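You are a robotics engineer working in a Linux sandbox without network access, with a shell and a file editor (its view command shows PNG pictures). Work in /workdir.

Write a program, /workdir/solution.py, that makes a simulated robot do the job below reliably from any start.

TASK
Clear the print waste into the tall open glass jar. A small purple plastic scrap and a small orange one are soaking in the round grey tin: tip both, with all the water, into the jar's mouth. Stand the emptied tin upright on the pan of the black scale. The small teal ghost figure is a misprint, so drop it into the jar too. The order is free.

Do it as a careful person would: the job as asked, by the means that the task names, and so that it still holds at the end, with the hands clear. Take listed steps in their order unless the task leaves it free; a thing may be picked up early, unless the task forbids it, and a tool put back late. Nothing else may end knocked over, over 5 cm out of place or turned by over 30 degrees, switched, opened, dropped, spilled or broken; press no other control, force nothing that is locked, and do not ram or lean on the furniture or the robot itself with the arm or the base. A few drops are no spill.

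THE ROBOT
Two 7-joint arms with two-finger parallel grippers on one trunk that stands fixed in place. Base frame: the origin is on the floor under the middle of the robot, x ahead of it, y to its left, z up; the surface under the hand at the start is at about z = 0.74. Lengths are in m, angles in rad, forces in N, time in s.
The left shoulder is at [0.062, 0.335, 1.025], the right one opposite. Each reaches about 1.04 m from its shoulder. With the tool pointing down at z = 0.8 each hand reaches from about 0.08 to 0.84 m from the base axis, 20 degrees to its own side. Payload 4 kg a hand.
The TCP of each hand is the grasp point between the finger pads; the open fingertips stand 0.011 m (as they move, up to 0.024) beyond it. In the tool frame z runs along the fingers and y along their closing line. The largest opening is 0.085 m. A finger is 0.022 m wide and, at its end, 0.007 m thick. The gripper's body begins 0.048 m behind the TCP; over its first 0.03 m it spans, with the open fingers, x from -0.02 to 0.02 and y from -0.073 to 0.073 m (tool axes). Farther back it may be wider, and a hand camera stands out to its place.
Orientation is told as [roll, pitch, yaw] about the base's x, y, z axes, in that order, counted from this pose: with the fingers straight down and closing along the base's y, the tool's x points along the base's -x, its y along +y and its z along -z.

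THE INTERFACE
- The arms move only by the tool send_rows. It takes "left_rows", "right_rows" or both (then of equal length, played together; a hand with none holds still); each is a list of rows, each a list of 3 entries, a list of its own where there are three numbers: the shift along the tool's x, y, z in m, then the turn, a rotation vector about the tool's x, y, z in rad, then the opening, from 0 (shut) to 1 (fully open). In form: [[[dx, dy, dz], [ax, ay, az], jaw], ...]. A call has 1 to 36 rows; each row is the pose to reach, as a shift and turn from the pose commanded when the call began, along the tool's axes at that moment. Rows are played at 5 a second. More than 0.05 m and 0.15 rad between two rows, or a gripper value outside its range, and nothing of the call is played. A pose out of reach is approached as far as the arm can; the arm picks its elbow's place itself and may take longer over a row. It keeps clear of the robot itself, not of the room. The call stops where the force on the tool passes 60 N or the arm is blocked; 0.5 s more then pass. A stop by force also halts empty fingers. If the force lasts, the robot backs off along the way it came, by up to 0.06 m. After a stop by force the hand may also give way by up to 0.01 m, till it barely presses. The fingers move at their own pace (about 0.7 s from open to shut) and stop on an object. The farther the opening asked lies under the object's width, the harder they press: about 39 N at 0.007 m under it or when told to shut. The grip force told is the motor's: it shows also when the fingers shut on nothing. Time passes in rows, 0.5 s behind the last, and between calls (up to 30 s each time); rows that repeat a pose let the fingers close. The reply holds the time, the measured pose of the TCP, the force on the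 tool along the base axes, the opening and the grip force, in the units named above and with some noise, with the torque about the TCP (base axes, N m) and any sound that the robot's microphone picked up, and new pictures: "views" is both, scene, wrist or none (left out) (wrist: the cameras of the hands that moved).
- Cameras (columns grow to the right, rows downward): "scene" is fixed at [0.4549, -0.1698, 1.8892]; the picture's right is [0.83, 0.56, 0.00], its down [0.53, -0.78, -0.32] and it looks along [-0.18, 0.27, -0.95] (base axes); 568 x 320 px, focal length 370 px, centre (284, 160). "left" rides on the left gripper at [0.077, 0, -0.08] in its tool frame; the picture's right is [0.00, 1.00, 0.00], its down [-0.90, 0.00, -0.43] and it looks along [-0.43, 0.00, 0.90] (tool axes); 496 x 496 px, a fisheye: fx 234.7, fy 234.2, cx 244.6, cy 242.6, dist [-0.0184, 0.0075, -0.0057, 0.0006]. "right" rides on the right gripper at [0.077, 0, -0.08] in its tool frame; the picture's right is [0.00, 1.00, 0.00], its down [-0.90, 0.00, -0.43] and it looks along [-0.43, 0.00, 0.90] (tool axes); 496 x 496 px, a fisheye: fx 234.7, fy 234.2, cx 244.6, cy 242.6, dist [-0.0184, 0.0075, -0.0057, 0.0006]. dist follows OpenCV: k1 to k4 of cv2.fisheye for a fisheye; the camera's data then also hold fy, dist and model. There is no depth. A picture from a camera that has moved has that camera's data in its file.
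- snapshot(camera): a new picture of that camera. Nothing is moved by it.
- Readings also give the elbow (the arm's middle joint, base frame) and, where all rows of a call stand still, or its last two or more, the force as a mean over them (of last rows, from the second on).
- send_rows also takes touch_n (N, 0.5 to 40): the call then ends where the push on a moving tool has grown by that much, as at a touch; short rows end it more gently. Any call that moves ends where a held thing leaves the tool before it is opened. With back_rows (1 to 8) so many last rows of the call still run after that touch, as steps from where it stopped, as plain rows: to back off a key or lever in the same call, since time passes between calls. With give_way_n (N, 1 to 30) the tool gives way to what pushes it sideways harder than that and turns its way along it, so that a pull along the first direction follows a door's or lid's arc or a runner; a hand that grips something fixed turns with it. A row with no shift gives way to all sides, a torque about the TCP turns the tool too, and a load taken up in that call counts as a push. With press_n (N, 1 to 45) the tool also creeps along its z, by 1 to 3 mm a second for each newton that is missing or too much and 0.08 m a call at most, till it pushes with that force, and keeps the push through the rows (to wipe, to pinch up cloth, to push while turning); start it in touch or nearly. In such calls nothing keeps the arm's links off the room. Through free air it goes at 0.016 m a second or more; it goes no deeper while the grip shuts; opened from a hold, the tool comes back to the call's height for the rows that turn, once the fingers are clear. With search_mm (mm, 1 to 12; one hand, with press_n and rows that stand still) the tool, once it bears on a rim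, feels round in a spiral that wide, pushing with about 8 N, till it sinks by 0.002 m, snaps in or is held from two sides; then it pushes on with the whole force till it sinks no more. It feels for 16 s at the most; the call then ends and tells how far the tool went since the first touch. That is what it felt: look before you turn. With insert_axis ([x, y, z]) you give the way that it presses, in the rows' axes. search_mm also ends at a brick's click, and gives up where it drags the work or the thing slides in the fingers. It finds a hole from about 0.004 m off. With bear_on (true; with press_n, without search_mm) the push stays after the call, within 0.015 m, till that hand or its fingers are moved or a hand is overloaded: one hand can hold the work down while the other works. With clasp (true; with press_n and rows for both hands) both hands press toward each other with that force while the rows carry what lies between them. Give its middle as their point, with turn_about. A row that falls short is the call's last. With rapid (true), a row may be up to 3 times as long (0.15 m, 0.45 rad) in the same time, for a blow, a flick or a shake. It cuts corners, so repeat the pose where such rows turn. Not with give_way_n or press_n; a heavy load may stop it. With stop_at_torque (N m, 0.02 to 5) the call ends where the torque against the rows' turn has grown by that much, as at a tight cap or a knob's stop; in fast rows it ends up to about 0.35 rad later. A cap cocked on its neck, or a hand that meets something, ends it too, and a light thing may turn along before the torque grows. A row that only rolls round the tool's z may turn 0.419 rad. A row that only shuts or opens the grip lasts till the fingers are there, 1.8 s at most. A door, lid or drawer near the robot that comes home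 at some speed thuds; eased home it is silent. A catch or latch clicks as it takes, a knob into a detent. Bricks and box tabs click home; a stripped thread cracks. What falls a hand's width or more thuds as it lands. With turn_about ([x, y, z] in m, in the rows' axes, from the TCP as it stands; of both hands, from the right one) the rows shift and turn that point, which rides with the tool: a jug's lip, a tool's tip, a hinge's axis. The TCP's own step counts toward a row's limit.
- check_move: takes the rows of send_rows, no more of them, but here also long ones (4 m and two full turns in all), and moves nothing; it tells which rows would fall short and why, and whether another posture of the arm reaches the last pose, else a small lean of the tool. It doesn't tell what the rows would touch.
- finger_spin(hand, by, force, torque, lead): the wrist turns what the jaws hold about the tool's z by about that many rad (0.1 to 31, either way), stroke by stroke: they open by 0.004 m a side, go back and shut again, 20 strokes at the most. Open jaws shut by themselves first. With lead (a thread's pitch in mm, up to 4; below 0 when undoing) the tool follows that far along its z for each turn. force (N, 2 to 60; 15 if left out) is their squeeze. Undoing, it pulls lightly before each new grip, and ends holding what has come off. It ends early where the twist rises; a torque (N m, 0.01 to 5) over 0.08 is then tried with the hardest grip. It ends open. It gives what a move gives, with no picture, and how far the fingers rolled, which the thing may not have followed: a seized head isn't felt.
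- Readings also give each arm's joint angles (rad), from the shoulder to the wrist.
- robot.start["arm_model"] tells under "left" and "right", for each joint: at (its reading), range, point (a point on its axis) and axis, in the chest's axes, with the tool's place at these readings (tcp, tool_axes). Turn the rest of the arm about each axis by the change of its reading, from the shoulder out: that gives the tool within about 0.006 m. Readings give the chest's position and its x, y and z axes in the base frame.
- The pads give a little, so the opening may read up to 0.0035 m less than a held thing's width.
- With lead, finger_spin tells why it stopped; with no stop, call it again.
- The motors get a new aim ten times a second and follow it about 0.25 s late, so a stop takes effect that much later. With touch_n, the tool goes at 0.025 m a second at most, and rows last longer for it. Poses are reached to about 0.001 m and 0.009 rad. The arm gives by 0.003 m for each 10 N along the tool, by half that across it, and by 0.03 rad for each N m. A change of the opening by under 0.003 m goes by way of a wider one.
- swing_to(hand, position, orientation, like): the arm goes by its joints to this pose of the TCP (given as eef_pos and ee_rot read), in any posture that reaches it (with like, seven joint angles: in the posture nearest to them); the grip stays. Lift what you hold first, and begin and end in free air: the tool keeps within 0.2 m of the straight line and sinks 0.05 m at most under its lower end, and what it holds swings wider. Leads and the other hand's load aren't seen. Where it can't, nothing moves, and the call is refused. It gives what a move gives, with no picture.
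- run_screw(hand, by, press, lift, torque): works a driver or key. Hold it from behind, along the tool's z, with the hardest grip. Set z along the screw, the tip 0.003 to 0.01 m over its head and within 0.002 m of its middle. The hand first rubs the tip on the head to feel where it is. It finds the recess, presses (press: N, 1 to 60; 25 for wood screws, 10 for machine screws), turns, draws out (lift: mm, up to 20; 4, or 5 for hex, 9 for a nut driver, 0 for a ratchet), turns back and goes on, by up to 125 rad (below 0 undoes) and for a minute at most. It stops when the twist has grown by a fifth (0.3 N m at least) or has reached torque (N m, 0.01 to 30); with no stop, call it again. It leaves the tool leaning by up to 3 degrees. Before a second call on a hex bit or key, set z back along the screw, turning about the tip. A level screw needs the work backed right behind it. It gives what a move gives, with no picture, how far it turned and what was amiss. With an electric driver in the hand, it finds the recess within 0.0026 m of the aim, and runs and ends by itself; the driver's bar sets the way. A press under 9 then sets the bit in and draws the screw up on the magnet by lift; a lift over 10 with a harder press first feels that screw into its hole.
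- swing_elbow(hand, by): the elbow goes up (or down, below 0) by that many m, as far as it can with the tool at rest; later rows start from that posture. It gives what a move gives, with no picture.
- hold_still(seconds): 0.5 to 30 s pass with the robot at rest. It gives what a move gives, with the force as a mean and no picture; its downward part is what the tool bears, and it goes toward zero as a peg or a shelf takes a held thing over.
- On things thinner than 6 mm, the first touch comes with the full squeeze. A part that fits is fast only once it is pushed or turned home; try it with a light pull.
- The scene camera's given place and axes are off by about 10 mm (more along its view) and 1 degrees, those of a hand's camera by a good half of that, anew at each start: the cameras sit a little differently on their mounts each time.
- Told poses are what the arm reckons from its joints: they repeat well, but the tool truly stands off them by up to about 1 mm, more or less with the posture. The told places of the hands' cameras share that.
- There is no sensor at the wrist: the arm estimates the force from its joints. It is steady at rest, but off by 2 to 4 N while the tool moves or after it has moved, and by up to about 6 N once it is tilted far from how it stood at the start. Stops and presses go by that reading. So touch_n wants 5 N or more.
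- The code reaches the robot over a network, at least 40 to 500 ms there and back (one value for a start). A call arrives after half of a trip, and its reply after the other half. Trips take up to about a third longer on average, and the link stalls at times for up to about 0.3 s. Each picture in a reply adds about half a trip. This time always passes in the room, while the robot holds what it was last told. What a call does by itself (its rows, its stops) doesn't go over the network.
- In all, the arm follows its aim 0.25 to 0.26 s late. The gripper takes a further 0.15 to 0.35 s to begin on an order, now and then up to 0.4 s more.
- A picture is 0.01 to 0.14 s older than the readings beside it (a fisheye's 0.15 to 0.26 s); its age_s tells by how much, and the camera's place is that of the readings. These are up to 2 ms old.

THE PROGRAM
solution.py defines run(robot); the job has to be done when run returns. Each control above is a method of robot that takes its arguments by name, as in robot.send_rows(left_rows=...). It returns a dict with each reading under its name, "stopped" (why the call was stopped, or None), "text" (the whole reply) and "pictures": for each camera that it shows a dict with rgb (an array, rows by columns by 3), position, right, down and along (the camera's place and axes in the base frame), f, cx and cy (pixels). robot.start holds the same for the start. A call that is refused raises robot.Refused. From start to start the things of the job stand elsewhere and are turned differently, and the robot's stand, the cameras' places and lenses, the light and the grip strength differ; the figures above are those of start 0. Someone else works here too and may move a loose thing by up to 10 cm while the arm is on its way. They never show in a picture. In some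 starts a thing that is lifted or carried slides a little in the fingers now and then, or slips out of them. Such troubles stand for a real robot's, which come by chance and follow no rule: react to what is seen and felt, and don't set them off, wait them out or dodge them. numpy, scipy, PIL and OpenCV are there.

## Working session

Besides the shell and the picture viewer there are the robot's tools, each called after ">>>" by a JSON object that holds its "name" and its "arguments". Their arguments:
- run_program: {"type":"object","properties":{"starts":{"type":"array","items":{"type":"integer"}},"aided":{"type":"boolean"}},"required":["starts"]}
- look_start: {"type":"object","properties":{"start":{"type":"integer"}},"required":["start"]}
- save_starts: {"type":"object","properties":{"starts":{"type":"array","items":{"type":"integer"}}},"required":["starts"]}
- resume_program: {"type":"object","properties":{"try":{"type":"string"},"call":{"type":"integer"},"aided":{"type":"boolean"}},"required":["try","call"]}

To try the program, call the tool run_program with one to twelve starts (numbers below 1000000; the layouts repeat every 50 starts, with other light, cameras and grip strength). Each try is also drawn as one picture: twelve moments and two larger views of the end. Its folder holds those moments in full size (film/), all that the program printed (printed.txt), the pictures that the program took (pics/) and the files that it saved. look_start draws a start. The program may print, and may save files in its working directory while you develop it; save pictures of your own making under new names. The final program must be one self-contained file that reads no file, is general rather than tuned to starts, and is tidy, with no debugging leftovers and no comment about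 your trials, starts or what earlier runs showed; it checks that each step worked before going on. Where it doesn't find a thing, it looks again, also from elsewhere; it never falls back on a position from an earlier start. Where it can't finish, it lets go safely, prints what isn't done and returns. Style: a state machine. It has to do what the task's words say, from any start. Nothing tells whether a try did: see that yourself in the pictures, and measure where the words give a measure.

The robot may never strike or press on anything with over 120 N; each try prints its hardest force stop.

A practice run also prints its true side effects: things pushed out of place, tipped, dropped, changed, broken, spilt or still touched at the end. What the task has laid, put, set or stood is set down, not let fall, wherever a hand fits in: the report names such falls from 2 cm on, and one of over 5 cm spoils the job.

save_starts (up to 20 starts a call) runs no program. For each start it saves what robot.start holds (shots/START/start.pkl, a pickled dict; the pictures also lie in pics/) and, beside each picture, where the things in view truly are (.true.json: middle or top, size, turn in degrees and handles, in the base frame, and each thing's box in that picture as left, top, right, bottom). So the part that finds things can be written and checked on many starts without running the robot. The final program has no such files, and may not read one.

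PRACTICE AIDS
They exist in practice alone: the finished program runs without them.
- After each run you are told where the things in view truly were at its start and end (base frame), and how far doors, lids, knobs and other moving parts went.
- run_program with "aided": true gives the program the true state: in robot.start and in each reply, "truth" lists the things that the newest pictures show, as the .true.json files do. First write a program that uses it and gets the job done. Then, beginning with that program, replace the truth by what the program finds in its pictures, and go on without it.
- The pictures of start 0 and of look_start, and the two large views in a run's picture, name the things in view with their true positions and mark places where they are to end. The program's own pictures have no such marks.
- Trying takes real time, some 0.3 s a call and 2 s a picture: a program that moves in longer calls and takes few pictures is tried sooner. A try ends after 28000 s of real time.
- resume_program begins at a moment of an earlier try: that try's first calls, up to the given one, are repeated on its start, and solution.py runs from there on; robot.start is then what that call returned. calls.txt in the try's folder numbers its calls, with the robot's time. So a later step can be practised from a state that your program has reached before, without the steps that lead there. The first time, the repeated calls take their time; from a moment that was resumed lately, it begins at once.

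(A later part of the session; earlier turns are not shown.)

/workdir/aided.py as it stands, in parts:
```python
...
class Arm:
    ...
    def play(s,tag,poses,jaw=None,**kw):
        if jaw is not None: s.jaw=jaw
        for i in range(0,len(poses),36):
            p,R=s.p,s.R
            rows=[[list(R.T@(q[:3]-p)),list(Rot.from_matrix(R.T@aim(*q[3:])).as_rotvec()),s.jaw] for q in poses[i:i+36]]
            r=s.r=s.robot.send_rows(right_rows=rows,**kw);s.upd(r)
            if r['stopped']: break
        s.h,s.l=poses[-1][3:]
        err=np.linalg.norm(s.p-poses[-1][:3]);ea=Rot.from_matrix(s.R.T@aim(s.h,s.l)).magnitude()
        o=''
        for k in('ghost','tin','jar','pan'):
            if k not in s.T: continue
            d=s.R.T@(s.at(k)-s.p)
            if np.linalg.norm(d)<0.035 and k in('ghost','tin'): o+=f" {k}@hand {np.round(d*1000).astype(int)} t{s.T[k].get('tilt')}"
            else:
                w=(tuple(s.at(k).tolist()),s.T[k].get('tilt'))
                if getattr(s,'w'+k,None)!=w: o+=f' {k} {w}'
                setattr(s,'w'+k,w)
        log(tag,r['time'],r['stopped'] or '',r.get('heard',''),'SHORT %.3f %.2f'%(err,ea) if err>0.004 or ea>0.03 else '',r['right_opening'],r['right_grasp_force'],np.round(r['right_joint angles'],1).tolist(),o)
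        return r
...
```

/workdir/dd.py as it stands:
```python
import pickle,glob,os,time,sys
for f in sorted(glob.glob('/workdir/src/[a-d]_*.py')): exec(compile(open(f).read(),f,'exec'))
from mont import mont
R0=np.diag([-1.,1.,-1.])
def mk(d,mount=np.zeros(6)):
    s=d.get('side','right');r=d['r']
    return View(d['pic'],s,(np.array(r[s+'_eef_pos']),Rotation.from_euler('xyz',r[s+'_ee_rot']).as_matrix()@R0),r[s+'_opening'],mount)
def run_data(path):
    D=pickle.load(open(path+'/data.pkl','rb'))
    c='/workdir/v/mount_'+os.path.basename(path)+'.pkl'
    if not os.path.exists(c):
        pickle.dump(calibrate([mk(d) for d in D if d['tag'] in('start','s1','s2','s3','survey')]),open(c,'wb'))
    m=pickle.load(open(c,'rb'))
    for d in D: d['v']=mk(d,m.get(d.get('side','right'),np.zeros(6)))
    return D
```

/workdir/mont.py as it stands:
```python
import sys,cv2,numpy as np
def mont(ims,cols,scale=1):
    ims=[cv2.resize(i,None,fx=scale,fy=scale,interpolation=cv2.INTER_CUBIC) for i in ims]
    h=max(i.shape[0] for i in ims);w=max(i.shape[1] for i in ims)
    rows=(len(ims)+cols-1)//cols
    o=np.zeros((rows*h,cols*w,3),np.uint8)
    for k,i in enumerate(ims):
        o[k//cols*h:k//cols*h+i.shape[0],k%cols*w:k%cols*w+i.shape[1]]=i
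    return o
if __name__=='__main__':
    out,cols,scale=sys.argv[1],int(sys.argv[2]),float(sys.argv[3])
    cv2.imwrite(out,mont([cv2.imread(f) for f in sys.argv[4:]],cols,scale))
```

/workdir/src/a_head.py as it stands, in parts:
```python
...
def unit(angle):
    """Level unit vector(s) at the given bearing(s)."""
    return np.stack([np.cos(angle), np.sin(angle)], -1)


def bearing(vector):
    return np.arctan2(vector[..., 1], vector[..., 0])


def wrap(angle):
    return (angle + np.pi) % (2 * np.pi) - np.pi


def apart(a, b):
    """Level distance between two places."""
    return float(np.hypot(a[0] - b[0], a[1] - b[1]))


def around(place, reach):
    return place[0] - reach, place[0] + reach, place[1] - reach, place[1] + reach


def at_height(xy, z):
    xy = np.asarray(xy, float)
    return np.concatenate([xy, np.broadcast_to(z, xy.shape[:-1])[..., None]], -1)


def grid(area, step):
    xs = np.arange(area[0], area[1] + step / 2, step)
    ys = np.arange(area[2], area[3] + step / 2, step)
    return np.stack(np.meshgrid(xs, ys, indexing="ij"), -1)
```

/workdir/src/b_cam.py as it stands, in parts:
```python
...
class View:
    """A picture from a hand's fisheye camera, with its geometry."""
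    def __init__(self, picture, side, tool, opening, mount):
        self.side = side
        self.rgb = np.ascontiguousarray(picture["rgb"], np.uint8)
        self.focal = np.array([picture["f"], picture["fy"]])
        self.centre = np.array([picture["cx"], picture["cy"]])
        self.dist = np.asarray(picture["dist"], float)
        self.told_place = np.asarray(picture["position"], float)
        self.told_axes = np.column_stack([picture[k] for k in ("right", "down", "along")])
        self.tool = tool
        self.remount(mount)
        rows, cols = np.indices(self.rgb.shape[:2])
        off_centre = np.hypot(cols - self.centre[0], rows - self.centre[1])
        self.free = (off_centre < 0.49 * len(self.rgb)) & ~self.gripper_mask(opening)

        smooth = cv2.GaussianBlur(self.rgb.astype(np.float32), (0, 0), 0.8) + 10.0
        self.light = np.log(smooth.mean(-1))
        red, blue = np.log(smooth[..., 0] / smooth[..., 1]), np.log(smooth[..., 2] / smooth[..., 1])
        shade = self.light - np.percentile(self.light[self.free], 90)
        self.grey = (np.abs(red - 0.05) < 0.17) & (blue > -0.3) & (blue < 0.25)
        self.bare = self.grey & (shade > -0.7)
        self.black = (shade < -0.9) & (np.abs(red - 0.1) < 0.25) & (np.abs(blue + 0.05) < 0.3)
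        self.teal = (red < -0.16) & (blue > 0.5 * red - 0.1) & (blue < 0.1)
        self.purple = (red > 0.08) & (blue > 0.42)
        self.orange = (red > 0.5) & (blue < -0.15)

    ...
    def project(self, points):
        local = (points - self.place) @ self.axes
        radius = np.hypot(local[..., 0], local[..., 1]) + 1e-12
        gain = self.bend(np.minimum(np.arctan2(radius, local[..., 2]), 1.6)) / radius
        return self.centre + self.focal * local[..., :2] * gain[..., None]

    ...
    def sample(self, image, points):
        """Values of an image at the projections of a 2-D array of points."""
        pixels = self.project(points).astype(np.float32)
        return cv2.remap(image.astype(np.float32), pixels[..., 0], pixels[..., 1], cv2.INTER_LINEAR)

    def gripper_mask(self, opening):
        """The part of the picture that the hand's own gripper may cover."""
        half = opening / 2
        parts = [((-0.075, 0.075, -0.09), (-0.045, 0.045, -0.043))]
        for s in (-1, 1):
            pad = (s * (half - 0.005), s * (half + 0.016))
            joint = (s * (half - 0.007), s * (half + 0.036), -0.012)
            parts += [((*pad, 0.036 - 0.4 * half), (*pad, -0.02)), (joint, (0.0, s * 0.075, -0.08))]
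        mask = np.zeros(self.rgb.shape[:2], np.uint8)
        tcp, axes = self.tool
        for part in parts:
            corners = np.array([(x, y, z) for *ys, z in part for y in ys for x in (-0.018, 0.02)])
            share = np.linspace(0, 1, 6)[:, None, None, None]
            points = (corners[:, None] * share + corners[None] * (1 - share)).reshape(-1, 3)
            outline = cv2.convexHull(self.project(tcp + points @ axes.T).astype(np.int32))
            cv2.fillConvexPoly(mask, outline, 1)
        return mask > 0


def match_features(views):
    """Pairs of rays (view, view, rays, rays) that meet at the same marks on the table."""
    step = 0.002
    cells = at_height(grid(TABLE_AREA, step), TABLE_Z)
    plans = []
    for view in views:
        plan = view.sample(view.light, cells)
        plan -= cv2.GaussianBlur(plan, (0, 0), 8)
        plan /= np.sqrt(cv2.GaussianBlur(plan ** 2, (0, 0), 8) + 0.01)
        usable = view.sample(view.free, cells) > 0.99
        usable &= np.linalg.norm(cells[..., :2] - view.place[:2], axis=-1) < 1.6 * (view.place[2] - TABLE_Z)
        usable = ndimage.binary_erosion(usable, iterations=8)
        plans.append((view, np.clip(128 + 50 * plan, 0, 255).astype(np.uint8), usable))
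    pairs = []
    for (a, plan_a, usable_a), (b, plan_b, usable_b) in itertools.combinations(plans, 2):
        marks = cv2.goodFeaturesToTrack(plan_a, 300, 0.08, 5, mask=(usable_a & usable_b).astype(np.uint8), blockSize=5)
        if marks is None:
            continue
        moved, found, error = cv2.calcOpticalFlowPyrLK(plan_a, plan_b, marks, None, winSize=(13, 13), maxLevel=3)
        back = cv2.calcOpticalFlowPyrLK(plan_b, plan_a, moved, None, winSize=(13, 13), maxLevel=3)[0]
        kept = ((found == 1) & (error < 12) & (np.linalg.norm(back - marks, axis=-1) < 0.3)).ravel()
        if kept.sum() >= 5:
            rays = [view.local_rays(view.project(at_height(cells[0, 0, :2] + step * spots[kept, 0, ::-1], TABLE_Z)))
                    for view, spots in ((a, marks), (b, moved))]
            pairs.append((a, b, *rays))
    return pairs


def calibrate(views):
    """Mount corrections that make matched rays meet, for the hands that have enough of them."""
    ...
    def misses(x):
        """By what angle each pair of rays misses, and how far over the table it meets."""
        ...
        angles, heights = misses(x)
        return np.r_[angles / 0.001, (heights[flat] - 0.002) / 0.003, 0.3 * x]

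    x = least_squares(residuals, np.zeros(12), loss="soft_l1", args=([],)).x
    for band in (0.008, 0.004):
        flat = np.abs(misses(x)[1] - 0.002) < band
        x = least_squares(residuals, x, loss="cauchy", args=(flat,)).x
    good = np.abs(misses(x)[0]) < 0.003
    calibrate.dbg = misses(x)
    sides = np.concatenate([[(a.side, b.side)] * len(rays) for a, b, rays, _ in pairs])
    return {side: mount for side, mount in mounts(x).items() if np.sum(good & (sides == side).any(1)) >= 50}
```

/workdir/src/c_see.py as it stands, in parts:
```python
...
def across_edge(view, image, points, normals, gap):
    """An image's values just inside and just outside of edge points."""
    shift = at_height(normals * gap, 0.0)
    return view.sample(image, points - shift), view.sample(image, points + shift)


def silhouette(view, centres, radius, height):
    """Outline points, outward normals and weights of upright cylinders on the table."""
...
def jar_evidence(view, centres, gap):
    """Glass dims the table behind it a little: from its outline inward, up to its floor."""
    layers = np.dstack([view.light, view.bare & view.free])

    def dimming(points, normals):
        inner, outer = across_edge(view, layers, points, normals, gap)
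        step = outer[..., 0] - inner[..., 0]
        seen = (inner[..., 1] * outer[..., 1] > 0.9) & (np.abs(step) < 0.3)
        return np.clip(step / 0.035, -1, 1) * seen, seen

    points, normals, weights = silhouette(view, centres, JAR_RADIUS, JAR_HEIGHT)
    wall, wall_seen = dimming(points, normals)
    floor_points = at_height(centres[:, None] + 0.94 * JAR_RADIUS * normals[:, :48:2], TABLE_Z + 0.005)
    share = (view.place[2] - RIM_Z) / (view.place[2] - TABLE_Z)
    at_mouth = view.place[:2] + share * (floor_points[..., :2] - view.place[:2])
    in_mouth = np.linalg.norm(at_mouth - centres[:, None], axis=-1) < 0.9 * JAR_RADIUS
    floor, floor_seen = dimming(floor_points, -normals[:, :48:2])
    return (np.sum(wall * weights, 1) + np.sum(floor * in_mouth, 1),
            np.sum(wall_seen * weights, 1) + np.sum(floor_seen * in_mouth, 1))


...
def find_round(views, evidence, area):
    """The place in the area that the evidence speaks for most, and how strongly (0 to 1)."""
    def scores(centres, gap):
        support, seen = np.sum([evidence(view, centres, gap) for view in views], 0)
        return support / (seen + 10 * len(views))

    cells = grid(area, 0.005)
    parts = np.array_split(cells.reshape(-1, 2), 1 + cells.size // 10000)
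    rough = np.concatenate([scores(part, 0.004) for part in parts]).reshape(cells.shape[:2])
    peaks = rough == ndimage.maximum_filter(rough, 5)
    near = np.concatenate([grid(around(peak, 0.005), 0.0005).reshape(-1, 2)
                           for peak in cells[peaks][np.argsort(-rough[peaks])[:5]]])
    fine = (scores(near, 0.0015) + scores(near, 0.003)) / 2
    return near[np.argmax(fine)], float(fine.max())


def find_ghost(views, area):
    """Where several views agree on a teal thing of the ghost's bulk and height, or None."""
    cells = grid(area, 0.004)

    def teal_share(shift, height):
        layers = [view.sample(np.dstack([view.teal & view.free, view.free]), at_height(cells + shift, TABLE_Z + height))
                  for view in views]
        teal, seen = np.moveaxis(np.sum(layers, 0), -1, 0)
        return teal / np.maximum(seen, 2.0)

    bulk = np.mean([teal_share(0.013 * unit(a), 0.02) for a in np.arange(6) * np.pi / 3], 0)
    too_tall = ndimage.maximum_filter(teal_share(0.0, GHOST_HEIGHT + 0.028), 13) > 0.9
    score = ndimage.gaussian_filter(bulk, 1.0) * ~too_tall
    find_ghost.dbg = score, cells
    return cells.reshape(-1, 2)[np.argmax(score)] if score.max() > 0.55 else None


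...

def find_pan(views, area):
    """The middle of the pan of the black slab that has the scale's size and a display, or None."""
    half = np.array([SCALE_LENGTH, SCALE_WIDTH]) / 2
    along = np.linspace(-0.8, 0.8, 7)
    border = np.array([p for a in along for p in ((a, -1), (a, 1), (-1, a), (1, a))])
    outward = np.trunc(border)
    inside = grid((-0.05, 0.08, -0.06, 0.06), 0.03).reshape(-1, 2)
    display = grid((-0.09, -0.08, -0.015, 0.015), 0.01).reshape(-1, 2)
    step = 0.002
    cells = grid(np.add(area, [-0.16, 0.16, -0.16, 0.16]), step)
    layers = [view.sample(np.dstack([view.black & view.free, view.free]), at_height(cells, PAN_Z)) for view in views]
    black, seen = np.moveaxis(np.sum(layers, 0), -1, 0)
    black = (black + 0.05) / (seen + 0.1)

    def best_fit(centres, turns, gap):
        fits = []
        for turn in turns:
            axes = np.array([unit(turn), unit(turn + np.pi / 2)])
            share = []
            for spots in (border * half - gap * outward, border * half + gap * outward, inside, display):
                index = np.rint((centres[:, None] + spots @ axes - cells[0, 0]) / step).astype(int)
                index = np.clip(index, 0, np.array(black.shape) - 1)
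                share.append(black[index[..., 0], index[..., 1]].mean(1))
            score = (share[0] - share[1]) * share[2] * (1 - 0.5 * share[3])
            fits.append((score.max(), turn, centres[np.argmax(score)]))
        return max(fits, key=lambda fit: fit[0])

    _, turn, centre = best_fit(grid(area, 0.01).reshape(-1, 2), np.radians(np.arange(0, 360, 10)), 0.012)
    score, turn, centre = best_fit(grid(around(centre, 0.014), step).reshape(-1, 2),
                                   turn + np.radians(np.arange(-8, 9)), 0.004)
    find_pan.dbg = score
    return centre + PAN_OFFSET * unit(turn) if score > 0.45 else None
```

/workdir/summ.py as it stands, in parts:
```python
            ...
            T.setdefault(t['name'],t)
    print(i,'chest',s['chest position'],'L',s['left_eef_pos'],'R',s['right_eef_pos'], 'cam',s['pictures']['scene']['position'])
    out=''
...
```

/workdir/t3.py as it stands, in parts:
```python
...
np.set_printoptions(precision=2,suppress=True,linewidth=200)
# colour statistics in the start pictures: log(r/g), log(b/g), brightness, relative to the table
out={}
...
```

View /workdir/v/a.png

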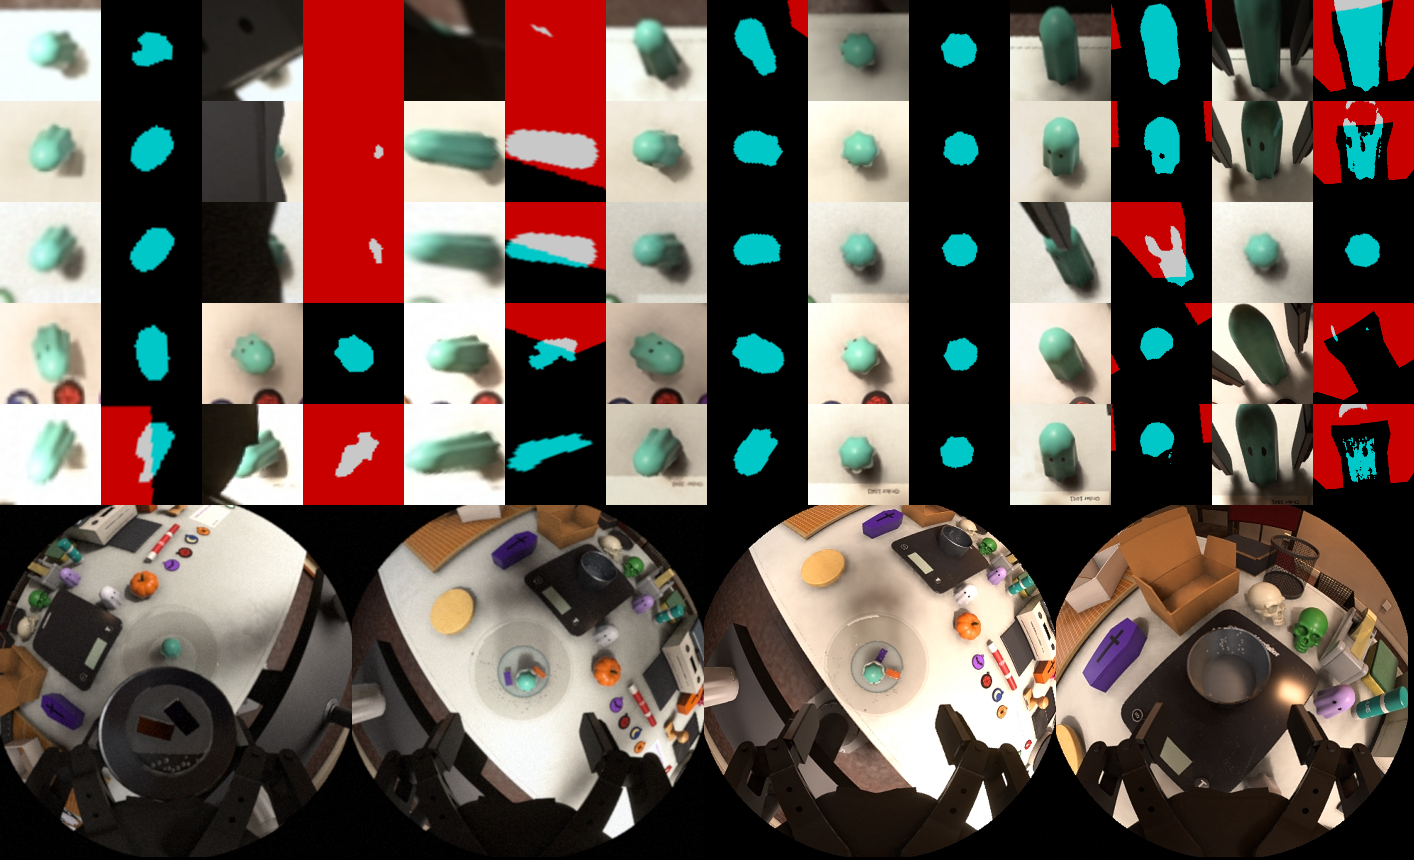

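```bash
cd /workdir; python3 - <<'E'
s=open('src/b_cam.py').read()
s=s.replace('''        self.teal = (red < -0.16) & (blue > 0.5 * red - 0.1) & (blue < 0.1)
''','''        greenish = (red < np.median(red[self.grey]) - 0.11) & (blue > -0.4) & (blue < 0.04)
        self.teal = ndimage.binary_propagation(greenish & (red < -0.2) & (blue > 0.5 * red - 0.08), mask=greenish)
''')
s=s.replace('''        self.free = (off_centre < 0.49 * len(self.rgb)) & ~self.gripper_mask(opening)
''','''        self.free = off_centre < 0.49 * len(self.rgb)
        self.hide_gripper(opening)
''')
a=s.index('    def gripper_mask');b=s.index('def match_features')
s=s[:a]+'''    def covered_by(self, points):
        """The part of the picture inside the outline of these points."""
        mask = np.zeros(self.rgb.shape[:2], np.uint8)
        cv2.fillConvexPoly(mask, cv2.convexHull(self.project(points).astype(np.int32)), 1)
        return mask > 0

    def from_tool(self, points):
        return self.tool[0] + points @ self.tool[1].T

    def hide_gripper(self, opening):
        half = opening / 2
        parts = [((-0.075, 0.075, -0.09), (-0.045, 0.045, -0.043))]  # each end: y from, y to, z
        for s in (-1, 1):
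            pad = (s * (half - 0.005), s * (half + 0.016))
            joint = (s * (half - 0.007), s * (half + 0.036), -0.012)
            parts += [((*pad, 0.036 - 0.4 * half), (*pad, -0.02)), (joint, (0.0, s * 0.075, -0.08))]
        share = np.linspace(0, 1, 6)[:, None, None, None]
        for part in parts:
            corners = np.array([(x, y, z) for *ys, z in part for y in ys for x in (-0.018, 0.02)])
            points = (corners[:, None] * share + corners[None] * (1 - share)).reshape(-1, 3)
            self.free &= ~self.covered_by(self.from_tool(points))


'''+s[b:]
s=s.replace("    calibrate.dbg = misses(x)\n","    note('calib', len(good), good.sum(), x * spread * 1000)  #D\n")
open('src/b_cam.py','w').write(s)

s=open('src/c_see.py').read()
a=s.index('    def dimming');b=s.index('    points, normals, weights = silhouette(view, centres, JAR')
s=s[:a]+'''    def dimming(points, normals):
        inner, outer = across_edge(view, layers, points, normals, gap)
        step = outer[..., 0] - inner[..., 0]
        seen = (inner[..., 1] * outer[..., 1] > 0.9) & (np.abs(step) < 0.25)
        return np.clip(step / 0.03, -1, 1) * seen, seen

'''+s[b:]
s=s.replace('''    layers = np.dstack([view.light, view.bare & view.free])
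''','''    table = ndimage.binary_erosion(view.bare & view.free).astype(np.float32)
    soft_shade = cv2.GaussianBlur(view.light * table, (0, 0), 6) / (cv2.GaussianBlur(table, (0, 0), 6) + 1e-6)
    layers = np.dstack([(view.light - soft_shade) * table, table])
''')
s=s.replace("    find_ghost.dbg = score, cells\n","    note('find_ghost', score.max(), cells.reshape(-1, 2)[np.argmax(score)])  #D\n")
s=s.replace("    return near[np.argmax(fine)], float(fine.max())","    note(evidence.__name__, len(views), near[np.argmax(fine)], fine.max(), 'next', np.max(fine[np.linalg.norm(near - near[np.argmax(fine)], axis=1) > 0.02], initial=0))  #D\n    return near[np.argmax(fine)], float(fine.max())")
a=s.index('def find_pan')
s=s[:a]+'''def find_pan(views, area):
    """The middle of the pan of the black slab that has the scale's size and a display, or None."""
    half = np.array([SCALE_LENGTH, SCALE_WIDTH]) / 2
    border = np.array([p for a in np.linspace(-0.8, 0.8, 7) for p in ((a, -1), (a, 1), (-1, a), (1, a))])
    outward = np.trunc(border)
    inside = grid((-0.05, 0.08, -0.06, 0.06), 0.03).reshape(-1, 2)
    display = grid((-0.09, -0.08, -0.015, 0.015), 0.01).reshape(-1, 2)
    step = 0.002
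    cells = grid(np.add(area, [-0.16, 0.16, -0.16, 0.16]), step)
    plan = np.sum([view.sample(np.dstack([view.black & view.free, view.free]), at_height(cells, PAN_Z))
                   for view in views], 0)

    def black_share(places):
        index = np.clip(np.rint((places - cells[0, 0]) / step).astype(int), 0, np.array(plan.shape[:2]) - 1)
        black, seen = plan[index[..., 0], index[..., 1]].sum(1).T
        return (black + 1) / (seen + 2)

    def best_fit(centres, turns, gap):
        fits = []
        for turn in turns:
            axes = np.array([unit(turn), unit(turn + np.pi / 2)])
            within, beyond, pan, screen = (black_share(centres[:, None] + spots @ axes) for spots in (
                border * half - gap * outward, border * half + gap * outward, inside, display))
            score = (within - beyond) * (0.5 + 0.5 * pan) * (1 - 0.5 * screen)
            fits.append((score.max(), turn, centres[np.argmax(score)]))
        return max(fits, key=lambda fit: fit[0])

    _, turn, centre = best_fit(grid(area, 0.01).reshape(-1, 2), np.radians(np.arange(0, 360, 10)), 0.012)
    score, turn, centre = best_fit(grid(around(centre, 0.014), step).reshape(-1, 2),
                                   turn + np.radians(np.arange(-8, 9)), 0.004)
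    note('find_pan', len(views), centre + PAN_OFFSET * unit(turn), turn, score)  #D
    return centre + PAN_OFFSET * unit(turn) if score > 0.4 else None


def rim_sharpness(view, centres, normals):
    """How well tin rims with these middles and this ring of outward normals lie on sharp edges."""
    profile = np.array([view.sample(view.light, centres[:, None] + (TIN_RADIUS + shift) * normals)
                        for shift in (-0.0022, -0.0005, 0.0012)])
    return np.mean(np.tanh(np.abs(profile[2] - profile[1]) / 0.12) + np.tanh((profile[1] - profile[0]) / 0.12), -1) / 2


def find_rim(view, middle, spans, normals):
    """The tin's rim near a middle, searched along the spans, and its sharpness (0 to 1)."""
    for scale in (1.0, 0.1):
        centres = middle + scale * grid((-1, 1, -1, 1), 0.025).reshape(-1, 2) @ spans
        sharpness = rim_sharpness(view, centres, normals)
        middle = centres[np.argmax(sharpness)]
    return middle, float(sharpness.max())


def ring(count=72):
    return at_height(unit(np.linspace(0, 2 * np.pi, count, endpoint=False)), 0.0)


def scraps_within(view, points, least):
    """The scraps' colours that fill at least that many pixels inside the outline of these points."""
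    region = view.covered_by(points)
    note('scraps', np.sum(view.purple & region), np.sum(view.orange & region))  #D
    return {name for name, mask in (("purple", view.purple), ("orange", view.orange))
            if np.sum(mask & region) >= least}


def find_clutter(views, known):
    """Points over the table that no view shows to be empty, apart from the known (place, radius) things."""
    cells = grid(TABLE_AREA, 0.008)
    unknown = np.all([np.linalg.norm(cells - place, axis=-1) > radius + 0.02 for place, radius in known], 0)
    points = []
    for height in np.arange(0.015, 0.13, 0.015):
        level = at_height(cells, TABLE_Z + height)
        empty, seen = np.moveaxis(np.sum(
            [view.sample(np.dstack([view.bare & view.free, view.free]), level) for view in views], 0), -1, 0)
        unknown &= (empty < 0.5) & (seen > 1.5)
        points.append(level[unknown])
    return np.concatenate(points)


'''
open('src/c_see.py','w').write(s)
s=open('dd.py').read()
open('dd.py','w').write("NOTES=[]\ndef note(*a): NOTES.append(a)\n"+s)
E
cat > src/d_arm.py <<'E'
# ---------------------------------------------------------------- arms

UPPER_ARM, FOREARM, HAND_LENGTH = 0.421, 0.314, 0.310
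MAX_OPENING = 0.085
CAMERA_IN_TOOL = np.array([0.077, 0.0, -0.080])
STRAIGHT_DOWN = np.diag([-1.0, 1.0, -1.0])
SAFE_Z = RIM_Z + 0.07  # at this height the hand and its load pass over everything
HEADINGS = np.radians(np.arange(0, 360, 10))
BRISK, STEADY, SLOW = (0.04, 0.13), (0.022, 0.09), (0.01, 0.04)  # m and rad in a row


class Trouble(Exception):
    """A step did not go as planned."""


class Dropped(Trouble):
    """The held thing has left the fingers."""


def tool_axes(poses):
    heading, lean = poses[..., 3], poses[..., 4]
    x = at_height(unit(heading) * np.cos(lean)[..., None], np.sin(lean))
    z = at_height(unit(heading) * np.sin(lean)[..., None], -np.cos(lean))
    return np.stack([x, np.cross(z, x), z], -1)


def pose_at(point, heading, lean, in_tool=(0.0, 0.0, 0.0)):
    """The pose that brings a point of the tool to the given point."""
    pose = np.r_[point, heading, lean]
    pose[:3] -= tool_axes(pose) @ in_tool
    return pose


def raised(pose, z=SAFE_Z):
    return np.r_[pose[:2], max(pose[2], z), pose[3:]]


def backed_off(pose, distance):
    return pose_at(pose[:3], *pose[3:], in_tool=(0.0, 0.0, distance))


def hand_spheres(poses, opening):
    """Middles and radii of spheres that cover the hand at these poses."""
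    half = opening / 2
    tip = 0.026 - 0.3 * half
    spheres = [(0, 0, -0.075, 0.03), (0.087, 0, -0.1, 0.025), (-0.045, 0, -0.103, 0.026), (0, 0, -HAND_LENGTH, 0.06)]
    spheres += [(0, 0, z, 0.042) for z in np.arange(-0.27, -0.1, 0.03)]
    for s in (-1, 1):
        spheres += [(0, s * (half + 0.002), tip - 0.008, 0.011), (0, s * (half + 0.005), -0.008, 0.013),
                    (0, s * (half + 0.014), tip - 0.048, 0.02), (0, s * 0.052, -0.06, 0.022),
                    (0, s * 0.05, -0.08, 0.022), (0.06, s * 0.025, -0.16, 0.028)]
    spheres = np.array(spheres)
    middles = poses[..., None, :3] + np.einsum("...ij,kj->...ki", tool_axes(poses), spheres[:, :3])
    return middles, spheres[:, 3]


class Arm:
    """One arm with its gripper and camera. Both arms share the dict of latest readings."""

    def __init__(self, robot, side, readings):
        self.robot, self.side, self.readings = robot, side, readings
        self.sign = 1 if side == "left" else -1
        self.shoulder = np.add(robot.start["arm_model"][side]["point"][1], robot.start["chest position"])
        self.mount = np.zeros(6)
        self.jaw = MAX_OPENING

    def read(self, name):
        return np.asarray(self.readings[f"{self.side}_{name}"], float)

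    def tool(self):
        return self.read("eef_pos"), Rotation.from_euler("xyz", self.read("ee_rot")).as_matrix() @ STRAIGHT_DOWN

    def pose(self):
        tcp, axes = self.tool()
        return np.r_[tcp, np.arctan2(axes[0, 1], -axes[1, 1]), np.arctan2(axes[2, 0], -axes[2, 2])]

    def view(self, picture=None):
        if picture is None:
            picture = self.robot.snapshot(camera=self.side)["pictures"][self.side]
        return View(picture, self.side, self.tool(), float(self.read("opening")), self.mount)

    def wrist(self, poses):
        """The wrist's place from the shoulder."""
        return poses[..., :3] - HAND_LENGTH * tool_axes(poses)[..., 2] - self.shoulder

    def joints(self, poses):
        """The joint angles that reach these poses with the elbow on top."""
        wrist = self.wrist(poses)
        azimuth = bearing(wrist)
        bend = np.arccos(np.clip((np.sum(wrist ** 2, -1) - UPPER_ARM ** 2 - FOREARM ** 2)
                                 / (2 * UPPER_ARM * FOREARM), -1, 1))
        stoop = (np.arctan2(np.linalg.norm(wrist[..., :2], axis=-1), wrist[..., 2])
                 - np.arctan2(FOREARM * np.sin(bend), UPPER_ARM + FOREARM * np.cos(bend)))
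        forearm = tool_axes(np.stack([azimuth] * 4 + [np.pi - stoop - bend], -1))
        hand = np.swapaxes(forearm, -1, -2) @ tool_axes(poses)
        roll = np.arctan2(-hand[..., 1, 2], -hand[..., 0, 2])
        flex = np.arccos(np.clip(hand[..., 2, 2], -1, 1))
        twist = np.arctan2(-hand[..., 2, 1], hand[..., 2, 0])
        s = self.sign
        return np.stack([-s * azimuth, stoop, 0 * bend, bend, s * roll, flex, s * twist], -1)

    def ease(self, poses):
        """The least margin (rad) to a joint's end, a singular posture or the trunk."""
        _, stoop, _, bend, roll, flex, twist = np.moveaxis(self.joints(poses), -1, 0)
        return np.min([stoop + 0.3, bend - 0.35, 2.55 - bend, 2.7 - np.abs(roll), flex, 2.04 - flex,
                       3.0 - np.abs(twist), 6 * (self.wrist(poses)[..., 0] - 0.08)], 0)

    def path_to(self, goal, pace, round_shoulder=False):
        """Eased poses up to the goal: on a straight line, or with the wrist going round the shoulder."""
        ends = np.array([self.pose(), goal])
        wrists = self.wrist(ends)
        azimuths, reaches = bearing(wrists), np.linalg.norm(wrists[:, :2], axis=1)
        ends[:, 3] = azimuths + wrap(ends[:, 3] - azimuths)

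        def poses_at(shares):
            blend = np.column_stack([1 - shares, shares])
            poses = blend @ ends
            if round_shoulder:
                poses[:, :2] += (blend @ reaches)[:, None] * unit(blend @ azimuths) - self.wrist(poses)[:, :2]
            return poses

        steps = 20 * np.diff(poses_at(np.linspace(0, 1, 21)), axis=0)
        rows = max(np.linalg.norm(steps[:, :3], axis=1).max() / pace[0], np.linalg.norm(steps[0, 3:]) / pace[1])
        speeds = np.r_[0.3, 0.7, np.ones(max(0, int(np.ceil(rows)) - 2)), 0.7, 0.3]
        return poses_at(np.cumsum(speeds) / speeds.sum())

    def play(self, poses, **options):
        """Run through the poses; returns why the arm was stopped, or None."""
        for first in range(0, len(poses), 36):
            tcp, axes = self.tool()
            part = np.asarray(poses[first:first + 36])
            turns = Rotation.from_matrix(axes.T @ tool_axes(part)).as_rotvec()
            rows = [[shift.tolist(), turn.tolist(), float(self.jaw / MAX_OPENING)]
                    for shift, turn in zip((part[:, :3] - tcp) @ axes, turns)]
            reply = self.robot.send_rows(**{f"{self.side}_rows": rows}, **options)
            self.readings.update(reply)
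            if reply["stopped"] and "left the tool" in reply["stopped"]:
                raise Dropped("the held thing slipped out of the fingers")
            if reply["stopped"]:
                return reply["stopped"]
            if not self.is_at(part[-1]):
                return "the arm fell short"
        return None

    def is_at(self, pose):
        tcp, axes = self.tool()
        return np.linalg.norm(tcp - pose[:3]) < 0.006 and Rotation.from_matrix(axes.T @ tool_axes(pose)).magnitude() < 0.04

    def follow(self, poses, **options):
        stopped = self.play(poses, **options)
        if stopped:
            raise Trouble(stopped)

    def move(self, goal, pace=BRISK, **options):
        self.follow(self.path_to(goal, pace), **options)

    def rise(self, pace=BRISK):
        if self.pose()[2] < SAFE_Z - 0.005:
            self.move(raised(self.pose()), pace)

    def swing(self, goal):
        """Go by the joints, into the posture with the elbow on top."""
        orientation = Rotation.from_matrix(tool_axes(goal) @ STRAIGHT_DOWN).as_euler("xyz")
        self.readings.update(self.robot.swing_to(hand=self.side, position=goal[:3].tolist(),
                                                 orientation=orientation.tolist(), like=self.joints(goal).tolist()))

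    def is_wound_up(self):
        """Whether the shoulder or the wrist has flipped over, which brings the joints' ends near."""
        return np.abs(self.read("joint angles") - self.joints(self.pose()))[[0, 2, 4, 6]].max() > 1.6

    def travel(self, goal, pace=BRISK, may_swing=True):
        """Go to a pose over the top of everything."""
        self.rise(pace)
        if may_swing and self.is_wound_up():
            self.swing(raised(self.lift_for_swing(goal), SAFE_Z + 0.05))
        stopped = self.play(self.path_to(raised(goal), pace, round_shoulder=True))
        if stopped and not may_swing:
            raise Trouble(stopped)
        if stopped:
            self.swing(raised(self.lift_for_swing(goal), SAFE_Z + 0.05))
        if stopped or goal[2] < SAFE_Z:
            self.move(goal, pace)

    def lift_for_swing(self, goal):
        self.play(self.path_to(raised(self.pose(), SAFE_Z + 0.05), BRISK))
        return goal

    def set_jaw(self, opening):
        self.jaw = float(np.clip(opening, 0.0, MAX_OPENING))
        still = [[0.0] * 3, [0.0] * 3, self.jaw / MAX_OPENING]
        self.readings.update(self.robot.send_rows(**{f"{self.side}_rows": [still] * 3}))

    def pinch_gently(self, widest, narrowest):
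        """Close in small steps up to a light hold; tells whether something was met."""
        for opening in np.arange(widest, narrowest, -0.0032):
            self.set_jaw(opening)
            if self.read("grasp_force") > 7:
                return True
        return False

    def is_holding(self, narrowest):
        return self.read("opening") > narrowest and self.read("grasp_force") > 2


E
cat > t4.py <<'E'
from dd import *
np.set_printoptions(precision=1,suppress=True,linewidth=200)
def e(p,t): return 'None' if p is None else '%.1f'%(1000*apart(p,t))
for p in sorted(glob.glob('runs/006*')):
    D=run_data(p);V=[d['v'] for d in D[:4]];T=D[min(3,len(D)-1)]['truth'];t=time.time()
    j,sj=find_round(V,jar_evidence,WORK_AREA)
    o=f"{p[14:]}: J {e(j,T['jar']['centre'])}/{sj:.2f}/{NOTES[-1][-1]:.2f}|"
    for d in D[4:]:
        T=d['truth'];v=d['v'];tag=d['tag']
        if tag in('tshut','tover','pour70','pour132','sover'):
            Rg=tool_axes(np.r_[0,0,0,0,np.pi/4]);N=ring()@Rg@v.tool[1].T
            tr=T['tin']['centre']+v.tool[1]@Rg.T@[0,0,0.025]
            m,s=find_rim(v,v.from_tool(Rg.T@[0,0,0.022]),0.025*v.tool[1].T[[0,2]],N)
            scraps_within(v,m+0.034*N,1)
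            o+=f" [{tag} {(Rg@v.tool[1].T@(m-tr)*1000)[[0,2]].round().astype(int)}/{s:.2f} {NOTES[-1][1]},{NOTES[-1][2]}]"
            v.free&=~v.covered_by(m+0.04*N)
        if tag in('gjar','gover','tover','jend'):
            c=T['jar']['centre'];j,s=find_round([v],jar_evidence,around(np.add(c,0.0123),0.13));o+=f" {tag} {e(j,c)}/{s:.2f}/{NOTES[-1][-1]:.2f}"
        if tag=='jend':
            scraps_within(v,np.r_[c[:2],0.755]+0.048*ring(),1);o+=f' {NOTES[-1][1]},{NOTES[-1][2]}'
        if tag in('sout','sup'):
            c=T['tin']['centre'];m,s=find_rim(v,np.r_[c[:2],PAN_Z+TIN_HEIGHT]+[0.01,0.007,0],0.04*np.eye(3)[:2],ring());o+=f" {tag} {e(m,c)}/{s:.2f}"
    print(o)
E
python3 t4.py
```

```text
0: J 1.0/0.50/0.44| gjar 1.7/0.72/0.59
1: J 0.7/0.67/0.49| gjar 3.5/0.62/0.57
11: J 3.0/0.59/0.41| gjar 0.9/0.77/0.34 gover 1.8/0.70/0.38 [tshut [1 1]/0.84 1110,0] [tover [-2  1]/0.78 989,982] tover 1.3/0.60/0.33 [pour70 [-1 -2]/0.91 1218,509] [pour132 [ 0 -3]/0.64 0,0] [sover [-1  2]/0.68 0,0] sout 0.9/0.80 sup 0.6/0.76 jend 0.9/0.64/0.26 130,95
13: J 2.2/0.64/0.35| gjar 3.7/0.71/0.38 gover 1.2/0.62/0.46 [tshut [-7 16]/0.49 899,0] [tover [0 5]/0.60 920,1076] tover 2.7/0.50/0.33
15: J 0.5/0.63/0.40| gjar 0.9/0.64/0.28 gover 1.2/0.64/0.27 [tshut [0 5]/0.71 1272,0] [tover [0 1]/0.79 1115,1269] tover 1.8/0.67/0.33
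2: J 1.0/0.66/0.42| gjar 1.2/0.68/0.52 gover 2.3/0.70/0.46 [tshut [-1  2]/0.85 1223,0] [tover [-3  0]/0.83 1072,1064] tover 2.8/0.66/0.47
3: J 2.9/0.64/0.41| gjar 2.9/0.68/0.43 gover 1.5/0.63/0.43 [tshut [2 4]/0.82 1111,0] [tover [-1  4]/0.94 1098,1149] tover 0.9/0.66/0.46
5: J 0.7/0.64/0.41| gjar 0.8/0.76/0.43 gover 2.3/0.64/0.40 [tshut [0 2]/0.75 1060,0] [tover [ 0 -1]/0.65 70,846] tover 0.9/0.57/0.49 [pour70 [-2 -2]/0.87 1495,479] [pour132 [-2 -2]/0.76 0,0] [sover [-2  0]/0.67 0,0] sout 0.8/0.68 sup 1.1/0.67 jend 1.8/0.63/0.50 129,98
6: J 1.0/0.63/0.40| gjar 0.8/0.68/0.27 gover 2.4/0.63/0.24 [tshut [0 2]/0.87 1183,0] [tover [0 1]/0.81 1076,2311] tover 1.4/0.65/0.31 [pour70 [0 1]/0.88 250,977] [pour132 [-1  0]/0.76 0,0] [sover [0 1]/0.66 0,0] sout 0.7/0.81 sup 1.1/0.79 jend 1.5/0.56/0.28 107,119
7: J 5.1/0.59/0.56|
8: J 0.5/0.68/0.40| gjar 2.3/0.76/0.23 gover 1.0/0.63/0.26
9: J 3.2/0.66/0.37| gjar 2.9/0.73/0.37 gover 0.9/0.64/0.34 [tshut [0 3]/0.80 1298,0] [tover [0 0]/0.79 1850,1311] tover 0.3/0.60/0.35 [pour70 [-1  0]/0.86 1369,833] [pour132 [ 1 -2]/0.82 0,0] [sover [2 2]/0.63 0,0] sout 2.8/0.65 sup 1.3/0.63 jend 2.4/0.59/0.28 116,161
```

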